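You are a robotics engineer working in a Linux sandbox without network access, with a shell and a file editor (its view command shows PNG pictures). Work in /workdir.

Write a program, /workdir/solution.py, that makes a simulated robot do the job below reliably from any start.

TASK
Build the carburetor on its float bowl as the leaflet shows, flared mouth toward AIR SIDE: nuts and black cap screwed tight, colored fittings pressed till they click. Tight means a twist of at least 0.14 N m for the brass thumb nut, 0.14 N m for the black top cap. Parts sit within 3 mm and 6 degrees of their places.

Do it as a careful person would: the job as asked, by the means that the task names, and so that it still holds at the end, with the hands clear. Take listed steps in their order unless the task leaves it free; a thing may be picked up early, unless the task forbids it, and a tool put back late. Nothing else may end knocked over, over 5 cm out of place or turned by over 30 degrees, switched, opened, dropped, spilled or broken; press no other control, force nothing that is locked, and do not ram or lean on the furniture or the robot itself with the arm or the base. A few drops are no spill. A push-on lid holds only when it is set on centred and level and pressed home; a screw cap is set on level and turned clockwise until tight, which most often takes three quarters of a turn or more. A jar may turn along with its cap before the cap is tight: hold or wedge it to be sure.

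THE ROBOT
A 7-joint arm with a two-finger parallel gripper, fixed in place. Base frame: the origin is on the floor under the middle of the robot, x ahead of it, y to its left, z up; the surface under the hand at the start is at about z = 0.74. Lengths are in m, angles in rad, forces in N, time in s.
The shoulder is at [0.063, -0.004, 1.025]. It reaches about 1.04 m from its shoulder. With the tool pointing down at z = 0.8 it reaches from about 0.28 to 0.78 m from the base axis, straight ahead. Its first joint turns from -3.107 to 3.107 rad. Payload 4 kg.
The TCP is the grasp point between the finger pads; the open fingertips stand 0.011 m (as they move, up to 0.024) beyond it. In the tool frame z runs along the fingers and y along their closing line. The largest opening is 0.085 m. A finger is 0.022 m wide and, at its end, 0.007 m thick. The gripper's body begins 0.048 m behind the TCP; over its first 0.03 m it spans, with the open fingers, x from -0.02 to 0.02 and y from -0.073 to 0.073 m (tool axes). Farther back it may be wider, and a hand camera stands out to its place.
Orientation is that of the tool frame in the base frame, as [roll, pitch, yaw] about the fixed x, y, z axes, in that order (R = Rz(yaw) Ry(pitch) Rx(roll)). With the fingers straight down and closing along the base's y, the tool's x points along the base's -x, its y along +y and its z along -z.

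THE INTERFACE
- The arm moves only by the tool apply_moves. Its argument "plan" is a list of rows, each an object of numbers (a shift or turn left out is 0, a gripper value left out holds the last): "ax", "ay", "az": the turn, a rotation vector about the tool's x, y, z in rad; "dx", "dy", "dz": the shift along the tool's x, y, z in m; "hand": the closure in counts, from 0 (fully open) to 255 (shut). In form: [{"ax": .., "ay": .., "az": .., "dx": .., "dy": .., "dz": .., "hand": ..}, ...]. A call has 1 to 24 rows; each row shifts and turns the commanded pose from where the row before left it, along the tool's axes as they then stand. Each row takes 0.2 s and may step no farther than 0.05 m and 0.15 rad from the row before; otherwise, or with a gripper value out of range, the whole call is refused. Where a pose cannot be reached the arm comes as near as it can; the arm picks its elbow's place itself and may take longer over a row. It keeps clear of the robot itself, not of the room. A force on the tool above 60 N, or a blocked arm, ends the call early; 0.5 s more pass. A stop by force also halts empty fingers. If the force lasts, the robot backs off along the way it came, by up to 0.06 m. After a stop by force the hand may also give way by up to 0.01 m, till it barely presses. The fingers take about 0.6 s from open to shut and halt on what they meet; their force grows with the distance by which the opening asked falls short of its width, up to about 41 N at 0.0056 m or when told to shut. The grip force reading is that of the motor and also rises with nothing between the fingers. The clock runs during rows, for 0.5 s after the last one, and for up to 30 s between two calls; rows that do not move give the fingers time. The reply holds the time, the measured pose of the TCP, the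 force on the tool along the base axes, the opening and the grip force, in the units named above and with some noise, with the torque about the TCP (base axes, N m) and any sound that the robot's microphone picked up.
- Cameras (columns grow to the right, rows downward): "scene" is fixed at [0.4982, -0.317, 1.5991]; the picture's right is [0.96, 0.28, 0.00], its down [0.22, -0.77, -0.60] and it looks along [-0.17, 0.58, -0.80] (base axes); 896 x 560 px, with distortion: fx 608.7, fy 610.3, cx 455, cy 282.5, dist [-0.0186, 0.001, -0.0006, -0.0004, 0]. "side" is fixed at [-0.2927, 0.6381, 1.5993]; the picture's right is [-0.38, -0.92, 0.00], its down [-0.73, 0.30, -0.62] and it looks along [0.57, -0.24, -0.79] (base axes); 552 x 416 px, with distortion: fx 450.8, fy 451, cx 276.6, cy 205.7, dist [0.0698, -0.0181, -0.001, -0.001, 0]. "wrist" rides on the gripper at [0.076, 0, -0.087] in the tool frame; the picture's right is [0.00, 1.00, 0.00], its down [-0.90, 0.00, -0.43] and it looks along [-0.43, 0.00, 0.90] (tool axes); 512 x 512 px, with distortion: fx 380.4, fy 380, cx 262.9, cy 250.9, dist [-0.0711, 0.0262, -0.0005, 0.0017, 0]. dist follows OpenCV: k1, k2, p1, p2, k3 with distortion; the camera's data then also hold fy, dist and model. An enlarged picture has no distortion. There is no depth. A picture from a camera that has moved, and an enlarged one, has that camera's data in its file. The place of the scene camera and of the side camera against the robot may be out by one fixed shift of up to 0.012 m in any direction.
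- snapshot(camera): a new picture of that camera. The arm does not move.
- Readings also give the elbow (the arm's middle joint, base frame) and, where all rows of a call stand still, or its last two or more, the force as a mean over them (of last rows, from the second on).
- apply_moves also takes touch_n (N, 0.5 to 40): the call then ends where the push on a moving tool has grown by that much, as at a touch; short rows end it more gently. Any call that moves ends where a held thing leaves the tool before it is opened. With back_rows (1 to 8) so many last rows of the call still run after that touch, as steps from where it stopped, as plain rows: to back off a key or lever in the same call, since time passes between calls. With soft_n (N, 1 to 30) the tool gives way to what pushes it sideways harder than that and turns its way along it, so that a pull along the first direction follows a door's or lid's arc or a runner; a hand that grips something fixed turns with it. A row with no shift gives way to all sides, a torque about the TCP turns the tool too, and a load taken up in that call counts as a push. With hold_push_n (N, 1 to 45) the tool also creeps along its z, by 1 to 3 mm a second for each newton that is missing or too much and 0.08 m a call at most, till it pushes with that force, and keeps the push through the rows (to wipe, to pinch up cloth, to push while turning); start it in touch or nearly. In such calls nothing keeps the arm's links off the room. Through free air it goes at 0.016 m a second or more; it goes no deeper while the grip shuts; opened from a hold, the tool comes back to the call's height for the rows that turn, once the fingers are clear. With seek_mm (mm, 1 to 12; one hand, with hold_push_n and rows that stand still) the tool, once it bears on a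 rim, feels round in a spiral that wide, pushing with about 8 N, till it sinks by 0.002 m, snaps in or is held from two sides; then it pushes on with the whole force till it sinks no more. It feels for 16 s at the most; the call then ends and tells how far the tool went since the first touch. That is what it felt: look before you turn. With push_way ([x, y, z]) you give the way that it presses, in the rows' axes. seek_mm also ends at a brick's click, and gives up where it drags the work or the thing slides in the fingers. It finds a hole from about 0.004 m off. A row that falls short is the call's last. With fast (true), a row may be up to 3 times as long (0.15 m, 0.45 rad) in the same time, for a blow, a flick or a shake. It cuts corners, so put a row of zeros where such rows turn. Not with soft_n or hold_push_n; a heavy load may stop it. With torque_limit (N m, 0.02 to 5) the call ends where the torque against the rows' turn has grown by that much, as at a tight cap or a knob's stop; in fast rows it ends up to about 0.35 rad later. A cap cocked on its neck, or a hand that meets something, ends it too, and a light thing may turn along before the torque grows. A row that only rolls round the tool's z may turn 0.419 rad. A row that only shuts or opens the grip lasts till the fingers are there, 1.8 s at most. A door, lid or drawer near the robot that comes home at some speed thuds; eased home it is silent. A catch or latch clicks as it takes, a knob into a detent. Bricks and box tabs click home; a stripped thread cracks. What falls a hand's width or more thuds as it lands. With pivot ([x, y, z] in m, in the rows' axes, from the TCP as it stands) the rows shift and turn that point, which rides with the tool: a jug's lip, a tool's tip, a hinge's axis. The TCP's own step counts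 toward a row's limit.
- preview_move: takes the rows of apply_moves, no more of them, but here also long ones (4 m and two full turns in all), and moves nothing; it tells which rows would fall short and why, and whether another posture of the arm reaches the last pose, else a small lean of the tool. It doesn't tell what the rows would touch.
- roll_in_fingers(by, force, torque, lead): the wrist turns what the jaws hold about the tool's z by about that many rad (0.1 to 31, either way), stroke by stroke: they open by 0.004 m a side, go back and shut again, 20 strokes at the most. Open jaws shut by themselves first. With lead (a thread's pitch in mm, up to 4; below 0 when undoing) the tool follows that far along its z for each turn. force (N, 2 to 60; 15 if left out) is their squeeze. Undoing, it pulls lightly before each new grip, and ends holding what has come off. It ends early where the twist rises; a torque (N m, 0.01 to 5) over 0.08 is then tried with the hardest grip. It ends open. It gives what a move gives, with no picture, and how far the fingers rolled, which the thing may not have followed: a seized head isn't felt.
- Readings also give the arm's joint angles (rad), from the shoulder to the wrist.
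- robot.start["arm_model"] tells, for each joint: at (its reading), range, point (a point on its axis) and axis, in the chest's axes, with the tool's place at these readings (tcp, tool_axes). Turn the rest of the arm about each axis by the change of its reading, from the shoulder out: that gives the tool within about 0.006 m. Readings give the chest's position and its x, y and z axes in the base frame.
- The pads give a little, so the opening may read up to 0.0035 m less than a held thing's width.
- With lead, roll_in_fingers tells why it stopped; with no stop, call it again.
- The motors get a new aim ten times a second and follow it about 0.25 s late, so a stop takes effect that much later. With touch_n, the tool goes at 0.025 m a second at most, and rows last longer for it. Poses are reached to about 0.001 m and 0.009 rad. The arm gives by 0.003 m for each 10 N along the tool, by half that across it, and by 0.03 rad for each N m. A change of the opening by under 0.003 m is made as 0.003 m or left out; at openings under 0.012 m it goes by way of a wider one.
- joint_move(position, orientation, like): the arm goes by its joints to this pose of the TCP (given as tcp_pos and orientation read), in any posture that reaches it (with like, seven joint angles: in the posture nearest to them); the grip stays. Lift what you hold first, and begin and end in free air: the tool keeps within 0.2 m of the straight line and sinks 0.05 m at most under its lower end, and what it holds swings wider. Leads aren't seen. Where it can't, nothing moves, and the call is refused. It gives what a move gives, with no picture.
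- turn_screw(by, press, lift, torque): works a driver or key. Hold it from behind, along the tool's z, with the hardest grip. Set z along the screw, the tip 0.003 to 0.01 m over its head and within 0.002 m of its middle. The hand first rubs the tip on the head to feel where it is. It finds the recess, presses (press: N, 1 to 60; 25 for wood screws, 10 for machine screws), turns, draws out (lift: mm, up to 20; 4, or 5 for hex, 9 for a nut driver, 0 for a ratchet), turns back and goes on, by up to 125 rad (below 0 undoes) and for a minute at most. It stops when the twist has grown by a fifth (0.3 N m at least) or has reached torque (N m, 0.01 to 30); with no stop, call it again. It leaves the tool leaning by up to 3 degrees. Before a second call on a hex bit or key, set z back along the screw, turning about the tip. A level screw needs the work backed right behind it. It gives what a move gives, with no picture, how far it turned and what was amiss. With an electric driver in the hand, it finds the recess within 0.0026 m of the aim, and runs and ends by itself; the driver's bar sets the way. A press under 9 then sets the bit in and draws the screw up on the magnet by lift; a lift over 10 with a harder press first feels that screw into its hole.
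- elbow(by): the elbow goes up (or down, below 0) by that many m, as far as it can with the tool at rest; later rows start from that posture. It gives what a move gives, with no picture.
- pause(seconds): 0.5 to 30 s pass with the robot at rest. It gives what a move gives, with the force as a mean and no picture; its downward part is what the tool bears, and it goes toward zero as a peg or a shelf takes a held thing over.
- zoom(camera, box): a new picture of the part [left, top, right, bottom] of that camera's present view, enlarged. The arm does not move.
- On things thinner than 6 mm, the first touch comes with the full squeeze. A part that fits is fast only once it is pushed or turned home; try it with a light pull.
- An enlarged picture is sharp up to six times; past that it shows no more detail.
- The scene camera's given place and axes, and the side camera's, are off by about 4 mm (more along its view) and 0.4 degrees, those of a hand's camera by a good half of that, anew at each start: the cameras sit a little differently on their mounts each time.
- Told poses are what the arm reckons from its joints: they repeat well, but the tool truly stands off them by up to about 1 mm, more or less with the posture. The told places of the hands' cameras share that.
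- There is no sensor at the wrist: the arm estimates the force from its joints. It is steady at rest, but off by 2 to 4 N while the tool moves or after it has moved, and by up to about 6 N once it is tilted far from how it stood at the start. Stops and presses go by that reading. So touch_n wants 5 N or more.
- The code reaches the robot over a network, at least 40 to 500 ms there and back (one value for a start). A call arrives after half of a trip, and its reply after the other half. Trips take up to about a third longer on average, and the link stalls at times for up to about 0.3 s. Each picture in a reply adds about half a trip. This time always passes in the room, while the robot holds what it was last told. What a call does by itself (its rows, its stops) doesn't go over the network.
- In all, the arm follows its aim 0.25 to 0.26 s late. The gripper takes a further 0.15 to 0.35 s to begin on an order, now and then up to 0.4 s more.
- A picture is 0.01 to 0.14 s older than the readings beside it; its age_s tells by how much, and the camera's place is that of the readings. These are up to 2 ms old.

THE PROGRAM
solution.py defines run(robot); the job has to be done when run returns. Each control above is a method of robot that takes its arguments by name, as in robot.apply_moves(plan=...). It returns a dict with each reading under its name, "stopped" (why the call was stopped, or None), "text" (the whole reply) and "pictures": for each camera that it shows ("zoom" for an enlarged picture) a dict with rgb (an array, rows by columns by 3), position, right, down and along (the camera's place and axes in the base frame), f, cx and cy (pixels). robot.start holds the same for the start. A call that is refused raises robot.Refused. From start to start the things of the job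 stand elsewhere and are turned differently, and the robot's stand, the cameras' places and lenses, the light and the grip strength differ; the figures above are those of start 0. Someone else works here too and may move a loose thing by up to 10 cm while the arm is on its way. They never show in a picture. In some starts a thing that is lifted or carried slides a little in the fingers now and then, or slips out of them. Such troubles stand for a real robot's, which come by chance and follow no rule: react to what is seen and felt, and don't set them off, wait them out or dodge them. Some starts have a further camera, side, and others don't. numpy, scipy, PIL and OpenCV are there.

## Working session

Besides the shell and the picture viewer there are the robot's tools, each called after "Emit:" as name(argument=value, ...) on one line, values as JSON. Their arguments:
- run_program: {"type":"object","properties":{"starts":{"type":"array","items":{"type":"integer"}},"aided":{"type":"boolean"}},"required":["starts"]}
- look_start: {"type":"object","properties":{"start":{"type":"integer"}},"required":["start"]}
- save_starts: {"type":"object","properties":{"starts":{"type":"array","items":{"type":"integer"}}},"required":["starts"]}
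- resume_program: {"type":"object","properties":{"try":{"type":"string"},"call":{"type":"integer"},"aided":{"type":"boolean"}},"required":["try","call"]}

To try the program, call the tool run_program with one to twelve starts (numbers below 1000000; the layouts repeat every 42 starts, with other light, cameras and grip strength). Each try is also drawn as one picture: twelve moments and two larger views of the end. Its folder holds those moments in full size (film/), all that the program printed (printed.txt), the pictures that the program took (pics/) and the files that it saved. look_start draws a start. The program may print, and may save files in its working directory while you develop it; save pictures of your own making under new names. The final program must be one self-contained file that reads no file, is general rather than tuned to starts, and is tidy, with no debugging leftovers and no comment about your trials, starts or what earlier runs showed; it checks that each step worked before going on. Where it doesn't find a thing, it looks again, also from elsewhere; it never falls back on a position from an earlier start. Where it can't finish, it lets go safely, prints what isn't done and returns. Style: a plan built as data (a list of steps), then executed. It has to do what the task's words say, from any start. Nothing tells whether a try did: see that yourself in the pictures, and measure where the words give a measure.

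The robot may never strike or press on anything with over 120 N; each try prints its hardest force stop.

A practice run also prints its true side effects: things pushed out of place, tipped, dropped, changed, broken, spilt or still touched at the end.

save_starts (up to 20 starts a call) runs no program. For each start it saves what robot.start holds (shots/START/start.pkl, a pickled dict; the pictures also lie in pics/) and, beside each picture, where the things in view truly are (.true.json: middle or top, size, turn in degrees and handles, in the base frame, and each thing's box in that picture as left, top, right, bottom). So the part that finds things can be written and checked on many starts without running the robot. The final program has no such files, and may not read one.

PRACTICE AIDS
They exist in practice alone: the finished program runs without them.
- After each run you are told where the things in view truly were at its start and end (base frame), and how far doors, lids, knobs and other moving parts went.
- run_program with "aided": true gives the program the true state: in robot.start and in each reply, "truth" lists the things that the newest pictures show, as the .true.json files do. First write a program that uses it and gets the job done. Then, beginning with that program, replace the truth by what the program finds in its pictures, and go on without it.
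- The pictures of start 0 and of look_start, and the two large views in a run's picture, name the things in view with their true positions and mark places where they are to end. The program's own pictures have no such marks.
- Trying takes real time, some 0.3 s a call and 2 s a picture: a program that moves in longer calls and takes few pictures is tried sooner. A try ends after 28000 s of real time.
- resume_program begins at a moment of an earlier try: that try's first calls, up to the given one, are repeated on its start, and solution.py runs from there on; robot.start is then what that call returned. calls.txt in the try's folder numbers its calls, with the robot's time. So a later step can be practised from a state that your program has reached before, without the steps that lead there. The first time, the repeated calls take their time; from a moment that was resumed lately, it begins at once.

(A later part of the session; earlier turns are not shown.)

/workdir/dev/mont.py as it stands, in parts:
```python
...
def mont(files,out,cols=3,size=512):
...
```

View /workdir/dev/a.png

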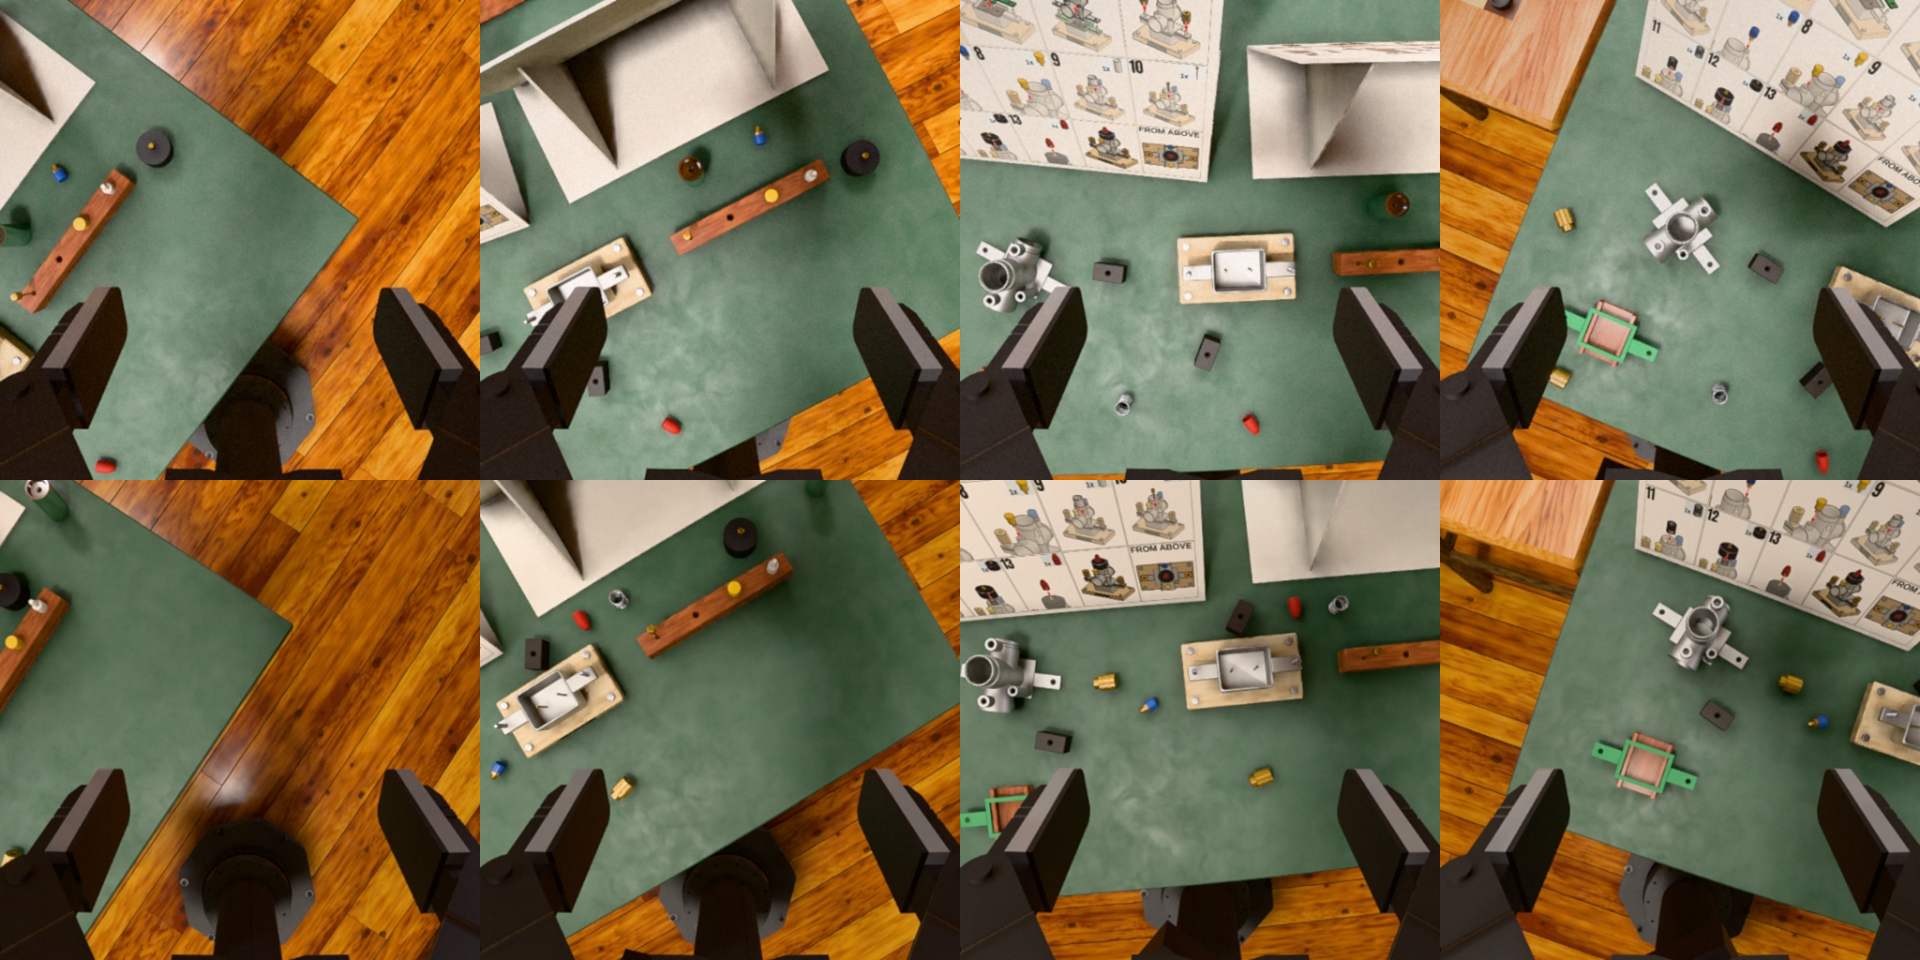

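View /workdir/dev/b.png

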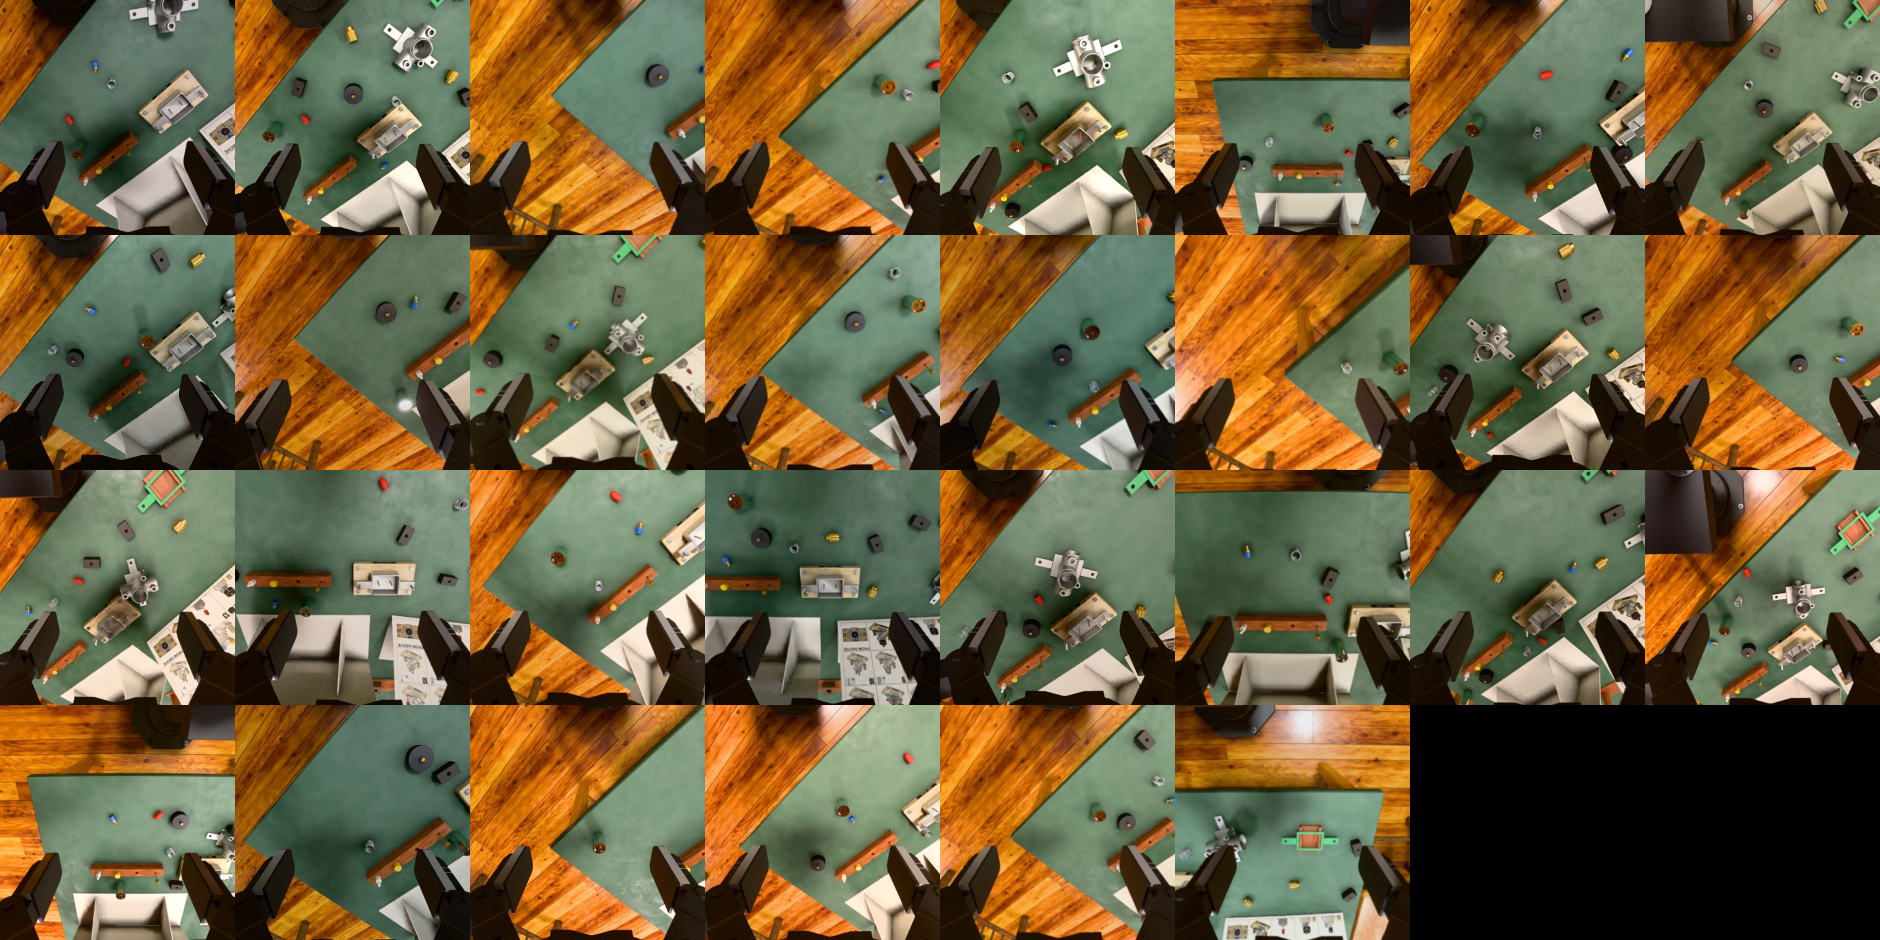

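```bash
cd /workdir; ls; ls dev dev/exp runs; wc -l dev/*.py dev/exp/*.py; cat dev/base0.py dev/kin0.py
```

```text
dev
pics
runs
shots
solution.py
start0
dev:
a.png
b.png
base0.py
bowlfit.pkl
d1.py
d2.py
dims.py
exp
g1.py
kin0.py
mont.py
s1.py
sheet.py
sheet0.png
sheet1.png
sheet2.png
tri.py
truth.py
vis0.py

dev/exp:
grip1.py
model1.py
model2.py
step1.py
step2.py

runs:
002_start1
004_start1
005_start13
006_start1
007_start2
007_start24
008_start17
009_start17
010_start17
010_start20
010_start22
010_start29
010_start3
010_start9
   51 dev/base0.py
    9 dev/d1.py
   30 dev/d2.py
   78 dev/dims.py
   15 dev/g1.py
   49 dev/kin0.py
   20 dev/mont.py
    9 dev/s1.py
   12 dev/sheet.py
   26 dev/tri.py
   17 dev/truth.py
   80 dev/vis0.py
   27 dev/exp/grip1.py
   18 dev/exp/model1.py
   25 dev/exp/model2.py
   20 dev/exp/step1.py
   29 dev/exp/step2.py
  515 total
import numpy as np, time, cv2, pickle
from scipy.spatial.transform import Rotation as Rot
def unit(v):
    v=np.asarray(v,float); return v/np.linalg.norm(v)
def rv(v): return Rot.from_rotvec(v).as_matrix()
def Rz(a): return rv([0,0,a])
DOWN=np.diag([-1.,1,-1])
def tool(head,tilt=0.0):
    "camera behind, looking toward heading; tilt>0 points the fingers toward the heading"
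    return Rz(head)@rv([0,-tilt,0])@DOWN
class Arm:
    def __init__(s,robot):
        s.robot=robot; s.note(robot.start); s.hand=0
        c=robot.start['pictures'].get('wrist')
        s.cam_p=np.array([0.076,0,-0.087]); s.cam_R=np.array([[0,1,0],[-0.9024,0,-0.4309],[-0.4309,0,0.9024]]).T
    def note(s,r):
        s.r=r; s.p=np.array(r['tcp_pos'],float); s.R=Rot.from_euler('xyz',r['orientation']).as_matrix(); s.q=np.array(r['joint angles']); return r
    def rows(s,p,R,step=0.04,turn=0.14):
        w=Rot.from_matrix(s.R.T@R).as_rotvec(); d=np.asarray(p)-s.p
        n=max(1,int(np.ceil(max(np.linalg.norm(d)/step,np.linalg.norm(w)/turn))))
        out=[];Rk=s.R
        for k in range(n):
            e=Rk.T@d/n
            out.append(dict(dx=e[0],dy=e[1],dz=e[2],ax=w[0]/n,ay=w[1]/n,az=w[2]/n)); Rk=Rk@rv(w/n)
        return [{k:float(v) for k,v in r.items()} for r in out]
    def go(s,p,R=None,step=0.04,turn=0.14,**kw):
        R=s.R if R is None else R
        rows=s.rows(p,R,step,turn)
        for i in range(0,len(rows),24):
            r=s.note(s.robot.apply_moves(plan=rows[i:i+24],**kw))
            if r['stopped']: print('STOP',r['stopped']); break
        return r
    def settle(s,p,R,n=2):
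        for i in range(n):
            if np.linalg.norm(s.p-p)<0.0002 and Rot.from_matrix(s.R.T@R).magnitude()<0.002: break
            s.go(p,R)
    def jump(s,p,R,like=None):
        kw={} if like is None else dict(like=[float(x) for x in like])
        return s.note(s.robot.joint_move(position=[float(x) for x in p],orientation=[float(x) for x in Rot.from_matrix(R).as_euler('xyz')],**kw))
    def grip(s,h):
        s.hand=h
        return s.note(s.robot.apply_moves(plan=[dict(hand=int(h))]))
    def view_pose(s,x,R,d):
        return np.asarray(x)-R@s.cam_R[:,2]*d-R@s.cam_p
    def zoom_at(s,x,half):
        c=s.cam_R.T@(s.R.T@(np.asarray(x)-s.p)-s.cam_p)
        u=380.4*c[0]/c[2]+262.9; v=380*c[1]/c[2]+250.9; h=max(380*half/c[2],20)
        return s.robot.zoom(camera='wrist',box=[int(max(u-h,0)),int(max(v-h,0)),int(min(u+h,512)),int(min(v+h,512))])
    def say(s,tag=''):
        r=s.r
        print(tag,'t',r['time'],'p',r['tcp_pos'],'o',r['orientation'],'F',r['ft_force'],'T',r['torque'],'w',r['gripper_width'],r['grasp_force'],'stop',r['stopped'],{k:v for k,v in r.items() if k not in('time','tcp_pos','orientation','ft_force','torque','gripper_width','grasp_force','stopped','text','truth','pictures','joint angles','elbow','chest position','chest axes',"joints allow a turn about the tool's z of")})
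def spin(axis, angle):
    return Rotation.from_rotvec(np.asarray(angle)[..., None] * axis).as_matrix()
def wrap(a): return (a + np.pi) % (2 * np.pi) - np.pi
class Kinematics:
    def __init__(self, start):
        model = start["arm_model"]
        chest = pose(np.array(start["chest axes"]).T, start["chest position"])
        joints, tcp = put(chest, model["point"]), put(chest, model["tcp"])
        self.shoulder = np.array([joints[0, 0], joints[0, 1], joints[1, 2]])
        self.upper = np.linalg.norm(joints[3] - self.shoulder)
        self.fore = np.linalg.norm(joints[5] - joints[3])
        self.hand = np.linalg.norm(tcp - joints[5])
        self.limits = np.array(model["range"])
    def tool(self, q):
        upper = spin(Z, q[0]) @ spin(Y, q[1])
        fore = upper @ spin(Z, -q[2]) @ spin(Y, q[3])
        R = fore @ spin(Z, -q[4]) @ spin(Y, q[5]) @ spin(Z, np.pi - q[6])
        return pose(R, self.shoulder + self.upper * upper[:, 2] + self.fore * fore[:, 2] + self.hand * R[:, 2])
    def solve(self, T):
        T = np.asarray(T).reshape(-1, 4, 4)
        wrist = T[:, :3, 3] - self.hand * T[:, :3, 2] - self.shoulder
        span = np.linalg.norm(wrist, axis=1, keepdims=True)
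        out = wrist / span
        side = unit(np.cross(Z, out))
        foot = np.minimum((self.upper ** 2 - self.fore ** 2 + span ** 2) / (2 * span), self.upper - 1e-6)
        best, least = np.zeros((len(T), 7)), np.full(len(T), np.inf)
        for swivel in (0, 0.35, -0.35, 0.7, -0.7):
            elbow = foot * out + np.sqrt(self.upper ** 2 - foot ** 2) * (np.cos(swivel) * np.cross(out, side) + np.sin(swivel) * side)
            lean = np.where((elbow[:, :2] * out[:, :2]).sum(1) < 0, -1, 1)
            q1 = np.arctan2(lean * elbow[:, 1], lean * elbow[:, 0])
            q2 = lean * np.arccos(np.clip(elbow[:, 2] / self.upper, -1, 1))
            R = spin(Z, q1) @ spin(Y, q2)
            f = np.einsum("nji,nj->ni", R, unit(wrist - elbow))
            q3, q4 = -np.arctan2(f[:, 1], f[:, 0]), np.arccos(np.clip(f[:, 2], -1, 1))
            W = (R @ spin(Z, -q3) @ spin(Y, q4)).transpose(0, 2, 1) @ T[:, :3, :3]
            for flip in (1, -1):
                q5 = -np.arctan2(flip * W[:, 1, 2], flip * W[:, 0, 2])
                q6 = flip * np.arccos(np.clip(W[:, 2, 2], -1, 1))
                q7 = wrap(np.pi - np.arctan2(flip * W[:, 2, 1], -flip * W[:, 2, 0]))
                q = np.stack([q1, q2, q3, q4, q5, q6, q7], 1)
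                room = np.minimum(q - self.limits[:, 0], self.limits[:, 1] - q)
                cost = (np.maximum(0.7 - room, 0) ** 2).sum(1) * 3 + swivel ** 2 + 0.1 * q5 ** 2 + 2 * np.maximum(0.4 - abs(q6), 0) + 0.02 * q7 ** 2
                cost[(room.min(1) < 0.08) | (q4 < 0.25)] = np.inf
                better = cost < least
                best[better], least[better] = q[better], cost[better]
        return best, least
def toolR(head,lean=0.0):
    "camera on the side `head`; fingers lean toward it"
    return spin(Z,head)@spin(Y,np.pi-lean)@spin(Z,np.pi)
```

```bash
cd /workdir; cat dev/vis0.py dev/dims.py dev/truth.py dev/mont.py
```

```text
import numpy as np, cv2
from scipy.spatial.transform import Rotation
MM=1e-3
X,Y,Z=np.eye(3)
def unit(v):
    v=np.asarray(v,float); return v/np.linalg.norm(v,axis=-1,keepdims=True)
def turn(v): return Rotation.from_rotvec(v).as_matrix()
def pose(R=np.eye(3),p=(0,0,0)):
    T=np.eye(4); T[:3,:3]=R; T[:3,3]=p; return T
def inv(T): return pose(T[:3,:3].T,-T[:3,:3].T@T[:3,3])
def put(T,P): return np.asarray(P)@T[:3,:3].T+T[:3,3]
def twist(x): return pose(turn(x[3:]),x[:3])
def basis(u):
    a=unit(np.cross(u,X if abs(u[0])<0.8 else Y)); return a,np.cross(u,a)
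class Shape:
    def __init__(s): s.rods=[]; s.boxes=[]; s.P=[]; s.D=[]; s.tags=[]; s.rtags=[]; s.tag=''
    def add(s,P,D): s.P.append(P*MM); s.D.append(D); s.tags+= [s.tag]*len(P); return s
    def ring(s,c,r,axis=Z,n=None):
        a,b=basis(axis); n=n or int(12+2.5*round(r)); t=(np.arange(n)[:,None]+.5)*2*np.pi/n
        return s.add(np.array(c)+r*(a*np.cos(t)+b*np.sin(t)),b*np.cos(t)-a*np.sin(t))
    def line(s,a,b,n=8):
        a,b=np.array(a,float),np.array(b,float); t=(np.arange(n)[:,None]+.5)/n
        return s.add(a+(b-a)*t,np.tile(unit(b-a),(n,1)))
    def rod(s,a,b,ra,rb=None,n=6):
        s.rods.append((np.array(a)*MM,np.array(b)*MM,ra*MM,(ra if rb is None else rb)*MM,n)); s.rtags.append(s.tag); return s
    def box(s,lo,hi): s.boxes.append((np.array(lo)*MM,np.array(hi)*MM)); return s
    def edges(s,eye):
        P,D=list(s.P),list(s.D); tags=list(s.tags)
        for (a,b,ra,rb,n),tg in zip(s.rods,s.rtags):
            if not n: continue
            L=np.linalg.norm(b-a); u=(b-a)/L; h=(eye-a)@u; e=eye-a-h*u; rho=np.linalg.norm(e)+1e-9; e=e/rho
            c=np.clip((ra+(rb-ra)*h/L)/rho,-1,1); t=(np.arange(n)[:,None]+.5)/n
            for sg in (-1,1):
                w=c*e+sg*np.sqrt(1-c*c)*np.cross(u,e); p,q=a+ra*w,b+rb*w
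                P.append(p+(q-p)*t if abs(c)<1 else np.full((n,3),np.nan)); D.append(np.tile(unit(q-p),(n,1))); tags+=[tg]*n
        s.last=tags
        return np.vstack(P),np.vstack(D)
    def hides(s,P,eye,eps=0.2*MM):
        d=eye-P; hit=np.zeros(len(P),bool)
        with np.errstate(all='ignore'):
            for lo,hi in s.boxes:
                t0,t1=(lo+eps-P)/d,(hi-eps-P)/d
                hit|=np.maximum(np.minimum(t0,t1).max(1),0)<np.minimum(np.maximum(t0,t1).min(1),1)
            for a,b,ra,rb,n in s.rods:
                L=np.linalg.norm(b-a); u=(b-a)/L; h=(P-a)@u; dh=d@u; e=P-a-h[:,None]*u; de=d-dh[:,None]*u
                t0,t1=(0.25*eps-h)/dh,(L-0.25*eps-h)/dh; lo,hi=np.maximum(np.minimum(t0,t1),0),np.minimum(np.maximum(t0,t1),1)
                for t in (lo,hi,np.clip(-(e*de).sum(1)/(de*de).sum(1),lo,hi)):
                    hit|=(lo<hi)&(np.linalg.norm(e+t[:,None]*de,axis=1)<ra+(rb-ra)*(h+t*dh)/L-eps)
        return hit
class View:
    def __init__(s,pic):
        s.rgb=pic['rgb']; s.f=pic['f']; s.c=np.array([pic['cx'],pic['cy']])
        if 'dist' in pic and pic['dist'] is not None:
            K=np.array([[s.f,0,s.c[0]],[0,pic['fy'],s.c[1]],[0,0,1]]); N=K.copy(); N[1,1]=s.f
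            s.rgb=cv2.undistort(s.rgb,K,np.array(pic['dist'],float),None,N)
        U,_,V=np.linalg.svd(np.array([pic['right'],pic['down'],pic['along']]).T)
        s.told=pose(U@V,pic['position']); s.T=s.told.copy()
        s.img=cv2.GaussianBlur(s.rgb.astype(np.float32),(0,0),0.7)
    def px(s,P):
        C=put(inv(s.T),P); return s.f*C[...,:2]/C[...,2:]+s.c
def measure(v,P,D,reach):
    "edge points near the model's"
    uv=v.px(P); t=v.px(P+1e-4*D)-uv; t=unit(t); n=np.stack([t[:,1],-t[:,0]],1)
    depth=np.median(put(inv(v.T),P)[:,2]); R=max(reach*v.f/depth,2.0); st=max(0.5,R/16); k=int(np.ceil(R/st))+2; s=np.arange(-k,k+1)*st
    prof=0
    for o in (-1.5,0,1.5):
        g=(uv[:,None]+s[None,:,None]*n[:,None]+o*t[:,None]).astype(np.float32)
        prof=prof+cv2.remap(v.img,g[...,0],g[...,1],cv2.INTER_CUBIC,borderMode=cv2.BORDER_REPLICATE)/3
    G=np.linalg.norm(prof[:,2:]-prof[:,:-2],axis=2)/(2*st)
    m=G[:,1:-1]; peak=(m>=G[:,:-2])&(m>G[:,2:]); ss=s[2:-2]
    sc=peak*np.minimum(m,25)**.7*np.exp(-.5*(ss/(0.6*R))**2); j=sc.argmax(1); i=np.arange(len(P))
    a,b,c=G[i,j],G[i,j+1],G[i,j+2]; off=ss[j]+st*np.clip(0.5*(a-c)/(a-2*b+c-1e-9),-1,1)
    h,w=v.rgb.shape[:2]; ins=(uv>3).all(1)&(uv<[w-4,h-4]).all(1)
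    return uv+off[:,None]*n,n,ins*(sc[i,j]>0)*np.clip((b-1.5)/6,0,1)
def overlay(v,sh,T,scale=2,col=(255,0,255),im=None):
    if im is None: im=cv2.resize(v.rgb[:,:,::-1],None,fx=scale,fy=scale,interpolation=cv2.INTER_CUBIC)
    eye=put(inv(T),v.T[:3,3]); P,D=sh.edges(eye); ok=np.isfinite(P[:,0]); P=P[ok]; P=P[~sh.hides(P,eye)]
    for u in v.px(put(T,P)):
        if np.abs(u).max()<3000: cv2.circle(im,tuple((((u+.5)*scale-.5)*16).astype(int)),16,col,-1,cv2.LINE_AA,4)
    return im
import sys,pickle; sys.path.insert(0,'/workdir/dev')
from vis0 import *
from scipy.optimize import least_squares
np.set_printoptions(precision=3,suppress=True,linewidth=160)
def bundle(make,dims,sets,free,reaches=(3,2,1.2,.7,.5,.4),pervw=True,show=True,dof=(1,1,1,1,1,1)):
    """sets: list of dict(views,T,cam). per-view small pose noise is estimated too"""
    dims=dict(dims)
    for S in sets:
        for v in S['views']:
            if not hasattr(v,'dv'): v.dv=np.zeros(6)
    for it,reach in enumerate(reaches):
        sh=make(dims); fr=free if it>=2 else []
        shs=[make({**dims,k:dims[k]+0.01}) for k in fr]
        nv=sum(len(S['views']) for S in sets); N=len(fr)+12*len(sets)+6*nv
        H=np.zeros((N,N)); g=np.zeros(N); iv=len(fr)+12*len(sets); res={}
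        for si,S in enumerate(sets):
            i0=len(fr)+12*si
            for v in S['views']:
                v.T=twist(v.dv*[1,1,1,0,0,0])@v.told@twist(S['cam'])@twist(v.dv*[0,0,0,1,1,1]); T=S['T']; eye=put(inv(T),v.T[:3,3]); P,D=sh.edges(eye); tags=np.array(sh.last)
                ok=np.isfinite(P[:,0]); ok[ok]=~sh.hides(P[ok],eye)
                W=put(T,P[ok]); uv,n,w=measure(v,W,D[ok]@T[:3,:3].T,reach*MM)
                C=put(inv(v.T),W); r=((uv-v.px(W))*n).sum(1)*C[:,2]/v.f
                gc=np.c_[n,-(n*C[:,:2]).sum(1)/C[:,2]]; gw=gc@v.T[:3,:3].T; go=gw@T[:3,:3]
                J=np.zeros((len(r),N))
                for k,s2 in enumerate(shs): J[:,k]=np.nan_to_num(((s2.edges(eye)[0][ok]-P[ok])*go).sum(1)/0.01)
                J[:,i0:i0+6]=np.c_[go,np.cross(P[ok],go)]*dof; J[:,i0+6:i0+12]=-np.c_[gc,np.cross(C,gc)]
                if it>=1 and pervw: J[:,iv:iv+6]=-np.c_[gw,np.cross(C,gc)]
                w=w/(1+(r/(0.25*reach*MM))**2)/(0.3*MM)**2
                H+=J.T@(J*w[:,None]); g+=J.T@(w*r)
                pw=1/np.array([.3e-3]*3+[.0005]*3)**2; H[range(iv,iv+6),range(iv,iv+6)]+=pw; g[iv:iv+6]-=pw*v.dv; iv+=6
                for t,rr,ww in zip(tags[ok],r,w): res.setdefault(t,[]).append((rr,ww))
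            pw=1/np.array([3e-3]*3+[.005]*3)**2; H[range(i0+6,i0+12),range(i0+6,i0+12)]+=pw; g[i0+6:i0+12]-=pw*S['cam']
        H[range(len(fr)),range(len(fr))]+=4
        x=np.linalg.solve(H+1e-3*np.eye(N),g); iv=len(fr)+12*len(sets)
        for k,key in enumerate(fr): dims[key]+=x[k]
        for si,S in enumerate(sets):
            i0=len(fr)+12*si; S['T']=S['T']@twist(x[i0:i0+6]); S['cam']=S['cam']+x[i0+6:i0+12]
            for v in S['views']:
                v.dv=v.dv+x[iv:iv+6]; iv+=6
                v.T=twist(v.dv*[1,1,1,0,0,0])@v.told@twist(S['cam'])@twist(v.dv*[0,0,0,1,1,1])
    if show:
        print({k:round(float(v),2) for k,v in dims.items()})
        for S in sets: print('T',S['T'][:3,3]*1000,Rotation.from_matrix(S['T'][:3,:3]).as_euler('xyz',degrees=True),'cam',S['cam']*1000,'dv',np.std([v.dv for v in S['views']],0)*1000)
        for t,l in res.items():
            l=np.array(l); print('  ',t,len(l),'medabs %.3f'%(np.median(np.abs(l[:,0]))*1000),'w %.2f'%(l[:,1].mean()*(0.3*MM)**2))
    return dims
def bowl(d):
    s=Shape(); g=lambda k:d[k]
    bx,by,bz=g('bx'),g('by'),g('bz')
    s.box((-bx,-by,0),(bx,by,bz)); s.box((-g('ox'),-g('oy'),bz),(g('ox'),-g('iy'),g('rz'))); s.box((-g('ox'),g('iy'),bz),(g('ox'),g('oy'),g('rz')))
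    s.tag='label'
    for z in (g('l0'),g('l1')): s.line((-g('lx'),-by-.1,z),(g('lx'),-by-.1,z))
    for k in (-1,1):
        s.tag='label'; s.line((k*g('lx'),-by-.1,g('l0')),(k*g('lx'),-by-.1,g('l1')),4)
        s.tag='base'; s.line((k*bx,-by+3,bz),(k*bx,by-3,bz),14); s.line((-bx+3,k*by,bz),(bx-3,k*by,bz),24)
        s.tag='rim_o'; s.line((-28,k*g('oy'),g('rz')),(28,k*g('oy'),g('rz')),12)
        for j in (-1,1): s.line((k*g('ox'),j*11,g('rz')),(k*g('ox'),j*22,g('rz')),3)
        s.tag='rim_i'; s.line((-28,k*g('iy'),g('rz')),(28,k*g('iy'),g('rz')),12); s.line((k*g('ix'),-21,g('rz')),(k*g('ix'),21,g('rz')),10)
        a,b=sorted((k*g('ix'),k*g('ox'))); s.box((a,-g('oy'),bz),(b,g('oy'),g('rz')))
        a,b=sorted((k*g('ix'),k*g('ex'))); s.box((a,-g('ey'),g('rz')-7),(b,g('ey'),g('rz')))
        s.tag='ear'; s.line((k*g('ex'),-7,g('ez')),(k*g('ex'),7,g('ez')),5)
        for j in (-1,1): s.line((k*37,j*g('ey'),g('ez')),(k*69,j*g('ey'),g('ez')),8)
        s.tag='stud'; s.rod((k*g('sx'),0,52),(k*g('sx'),0,g('sz')-1.5),g('sr'),n=10); s.tag='studtop'; s.ring((k*g('sx'),0,g('sz')),g('st'),n=16)
        s.tag='pin'; s.rod((k*g('px'),0,22),(k*g('px'),0,g('pz')-1),g('pr'),n=12); s.tag='pintop'; s.ring((k*g('px'),0,g('pz')),g('pt'),n=10)
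        s.tag='bolt'
        for j in (-1,1):
            c=np.array([k*g('hx'),j*g('hy'),g('hz')]); V=[c+g('hr')*np.array([np.cos(t),np.sin(t),0]) for t in g('ha')+np.arange(7)*np.pi/3]
            for a,b in zip(V,V[1:]): s.line(a,b,2)
    return s
BOWL=dict(bx=79,by=43,bz=18,ox=34.5,oy=27.5,ix=32,iy=25,rz=52,ez=51.5,ex=71.5,ey=9,sx=63,sz=73,sr=3,st=2.1,px=15.7,pz=50.3,pr=1.5,pt=0.8,hx=67,hy=33,hz=23.5,hr=5.7,ha=0.0,lx=28,l0=3,l1=15)
def load(run,tag):
    return [View(e['pic']) for e in pickle.load(open(f'/workdir/runs/{run}/log.pkl','rb')) if e['tag']==tag]
def start_T(needle,yaw):
    y=np.radians(yaw); u=np.array([np.cos(y),np.sin(y),0]); return pose(turn(Z*y),np.array([*needle,0.74])-0.167*u)
if __name__=='__main__':
    from mont import mont
    sets=[dict(views=load('007_start2','bowl'),T=start_T((0.517,0.333),-45),cam=np.zeros(6)),dict(views=load('007_start24','bowl'),T=start_T((0.551,-0.181),-90),cam=np.zeros(6))]
    mont([overlay(S['views'][i],bowl(BOWL),S['T']) for S in sets for i in (0,1,12)],'/workdir/dev/a.png',3,640)
import json,glob,numpy as np
def truth(s):
    th={}
    for f in glob.glob(f'/workdir/shots/{s}/pics/*.true.json'):
        for t in json.load(open(f))['things']:
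            th[(t['name'],tuple(t['centre']))]=t
    return list(th.values())
if __name__=='__main__':
    for s in range(30):
        T=truth(s)
        g={t['name']:t for t in T}
        n=np.array(g['brass jet needle']['centre']); 
        rs={t['name'][-6:]:round(float(np.hypot(*t['centre'][:2])),2) for t in T}
        allr=[np.hypot(*t['centre'][:2]) for t in T]
        P=np.array([t['centre'][:2] for t in T]); D=np.linalg.norm(P[:,None]-P[None],axis=2)+np.eye(len(P))
        i,j=np.unravel_index(D.argmin(),D.shape)
        print(s,'needle',n[:2],g['brass jet needle']['yaw'],'inlet',g['white fuel inlet']['centre'][:2],'gasket',g['green bowl gasket']['centre'][:2],g['green bowl gasket']['yaw'],'body',g['carburetor body']['centre'][:2],g['carburetor body']['yaw'],'r',round(min(allr),2),round(max(allr),2))
import sys,cv2,numpy as np,glob,os
def mont(files,out,cols=3,size=512):
    ims=[]
    for f in files:
        im=cv2.imread(f) if isinstance(f,str) else f
        s=size/max(im.shape[:2]); 
        im=cv2.resize(im,None,fx=s,fy=s,interpolation=cv2.INTER_AREA if s<1 else cv2.INTER_CUBIC)
        c=np.zeros((size,size,3),np.uint8); c[:im.shape[0],:im.shape[1]]=im[:size,:size]
        if isinstance(f,str): cv2.putText(c,os.path.basename(f)[:3],(4,18),0,0.6,(255,255,255),2)
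        ims.append(c)
    while len(ims)%cols: ims.append(ims[0]*0)
    cv2.imwrite(out,np.vstack([np.hstack(ims[i:i+cols]) for i in range(0,len(ims),cols)]))
if __name__=='__main__':
    run=glob.glob('/workdir/runs/%s_*'%sys.argv[1])[0]
    ids=[]
    for t in sys.argv[2].split(','):
        if '-' in t: a,b=t.split('-'); ids+=range(int(a),int(b)+1)
        else: ids.append(int(t))
    fs=[f for i in ids for f in sorted(glob.glob(run+'/pics/%03d_*.png'%i))]
    mont(fs,'/workdir/dev/'+(sys.argv[5] if len(sys.argv)>5 else 'a')+'.png',int(sys.argv[3]) if len(sys.argv)>3 else 3,int(sys.argv[4]) if len(sys.argv)>4 else 512)
```

View /workdir/start0/pics/000_scene.png

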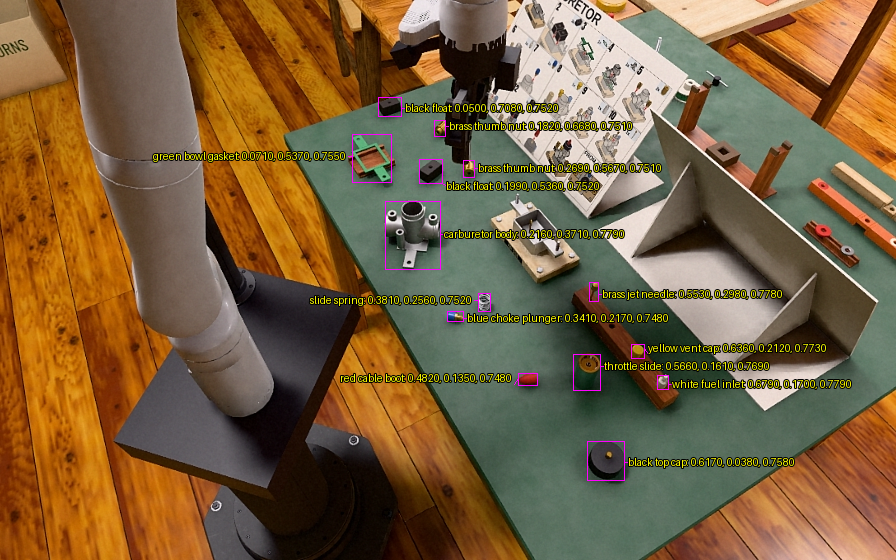

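```bash
cd /workdir; ls runs/006_start1/pics | tr '\n' ' '; echo; ls runs/010_start17/pics | tr '\n' ' '; echo; cat dev/exp/step2.py; cat runs/005_start13/calls.txt | head -30; ls runs/005_start13/pics
```

```text
000_scene.json 000_scene.png 000_side.json 000_side.png 000_wrist.json 000_wrist.png 004_zoom.json 004_zoom.png 009_zoom.json 009_zoom.png 014_zoom.json 014_zoom.png 019_zoom.json 019_zoom.png 024_zoom.json 024_zoom.png 028_zoom.json 028_zoom.png 033_zoom.json 033_zoom.png 038_zoom.json 038_zoom.png 043_zoom.json 043_zoom.png 047_zoom.json 047_zoom.png 052_zoom.json 052_zoom.png 057_zoom.json 057_zoom.png 062_zoom.json 062_zoom.png 067_zoom.json 067_zoom.png 071_zoom.json 071_zoom.png 076_zoom.json 076_zoom.png 081_zoom.json 081_zoom.png 086_zoom.json 086_zoom.png 091_zoom.json 091_zoom.png 095_zoom.json 095_zoom.png 100_zoom.json 100_zoom.png 105_zoom.json 105_zoom.png 109_zoom.json 109_zoom.png 114_zoom.json 114_zoom.png 119_zoom.json 119_zoom.png 123_zoom.json 123_zoom.png 128_zoom.json 128_zoom.png 132_zoom.json 132_zoom.png 137_zoom.json 137_zoom.png 142_zoom.json 142_zoom.png 
000_scene.json 000_scene.png 000_side.json 000_side.png 000_wrist.json 000_wrist.png 003_wrist.json 003_wrist.png 005_wrist.json 005_wrist.png 007_wrist.json 007_wrist.png 010_wrist.json 010_wrist.png 012_wrist.json 012_wrist.png 013_scene.json 013_scene.png 014_side.json 014_side.png 
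def survey(a,K,robot,log):
    v=View(robot.start['pictures']['scene']); im=v.rgb.astype(float)+8
    g=np.stack(np.meshgrid(np.arange(-1,1,.01),np.arange(-1,1,.01),[0.74]),-1).reshape(-1,3); g=g[np.hypot(g[:,0],g[:,1])<0.9]
    uv=v.px(g).round().astype(int); ok=(uv>=0).all(1)&(uv<[896,560]).all(1)&(put(inv(v.T),g)[:,2]>0); c=im[uv[ok,1],uv[ok,0]]
    g=g[ok][(c[:,1]>1.05*c[:,0])&(c[:,1]>c[:,2])]; az=np.arctan2(g[:,1].mean(),g[:,0].mean())
    for d in (-50,-25,0,25,50):
        h=az+np.radians(d); R=toolR(h,0.445); p=np.array([0.6*np.cos(h),0.6*np.sin(h),1.25])-R@a.cam_p
        q,c=K.solve(pose(R,p)); a.jump(p,R,q[0])
        r=robot.snapshot(camera='wrist'); log.append(dict(tag='survey',pic=r['pictures']['wrist'],truth=r['truth'],az=az))
    for c in robot.start['pictures']:
        if c!='wrist': r=robot.snapshot(camera=c); log.append(dict(tag=c,pic=r['pictures'][c],truth=r['truth']))
def run(robot):
    a=Arm(robot); K=Kinematics(robot.start); log=[]; f=open('out.txt','w')
    survey(a,K,robot,log); pickle.dump(log,open('log.pkl','wb'))
    if abs(robot.start['tcp_pos'][0]-0.4366)>0.001: return
    p=np.array([0.5,-0.15,0.92]); R=toolR(-0.9)
    q,c=K.solve(pose(R,p)); a.jump(p,R,q[0])
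    cmd=pose(R,p)
    def step(d,w=(0,0,0)):
        nonlocal cmd
        d=cmd[:3,:3].T@np.array(d)*MM; w=cmd[:3,:3].T@np.array(w)*MM
        cmd=cmd@pose(turn(w),d)
        a.note(robot.apply_moves(plan=[dict(dx=d[0],dy=d[1],dz=d[2],ax=w[0],ay=w[1],az=w[2]),{},{}]))
        print(((cmd[:3,3]-p)*1000).round(2),((a.p-p)*1000).round(1),(Rot.from_matrix(cmd[:3,:3]@R.T).as_rotvec()*1000).round(0),(Rot.from_matrix(a.R@R.T).as_rotvec()*1000).round(0),a.r['orientation'],file=f)
    for i in range(14): step((.23,0,0))
    for i in range(8): step((-.23,0,0))
    for i in range(10): step((0,0,0),(0,0,2.5))
    for i in range(6): step((0,0,0),(0,0,-2.5))
    for i in range(8): step((0,0,0),(2.5,0,0))
1 0.2 s zoom
2 0.7 s zoom
3 1.3 s zoom
4 1.8 s zoom
5 2.4 s zoom
6 2.9 s zoom
7 3.4 s zoom
8 4.9 s apply_moves
9 6.1 s apply_moves
10 6.5 s snapshot
11 7.0 s preview_move
12 8.3 s pause
13 11.6 s joint_move
000_scene.json
000_scene.png
000_side.json
000_side.png
000_wrist.json
000_wrist.png
001_zoom.json
001_zoom.png
002_zoom.json
002_zoom.png
003_zoom.json
003_zoom.png
004_zoom.json
004_zoom.png
005_zoom.json
005_zoom.png
006_zoom.json
006_zoom.png
007_zoom.json
007_zoom.png
011_wrist.json
011_wrist.png
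```

```bash
cd /workdir; python3 - <<'E'
import sys; sys.path.insert(0,'dev')
from mont import mont
import glob
fs=sorted(glob.glob('runs/006_start1/pics/*zoom*.png'))
print(len(fs))
mont(fs[:24],'dev/a.png',6,300)
mont(fs[24:48],'dev/b.png',6,300) if len(fs)>24 else 0
E
```

```text
30
```

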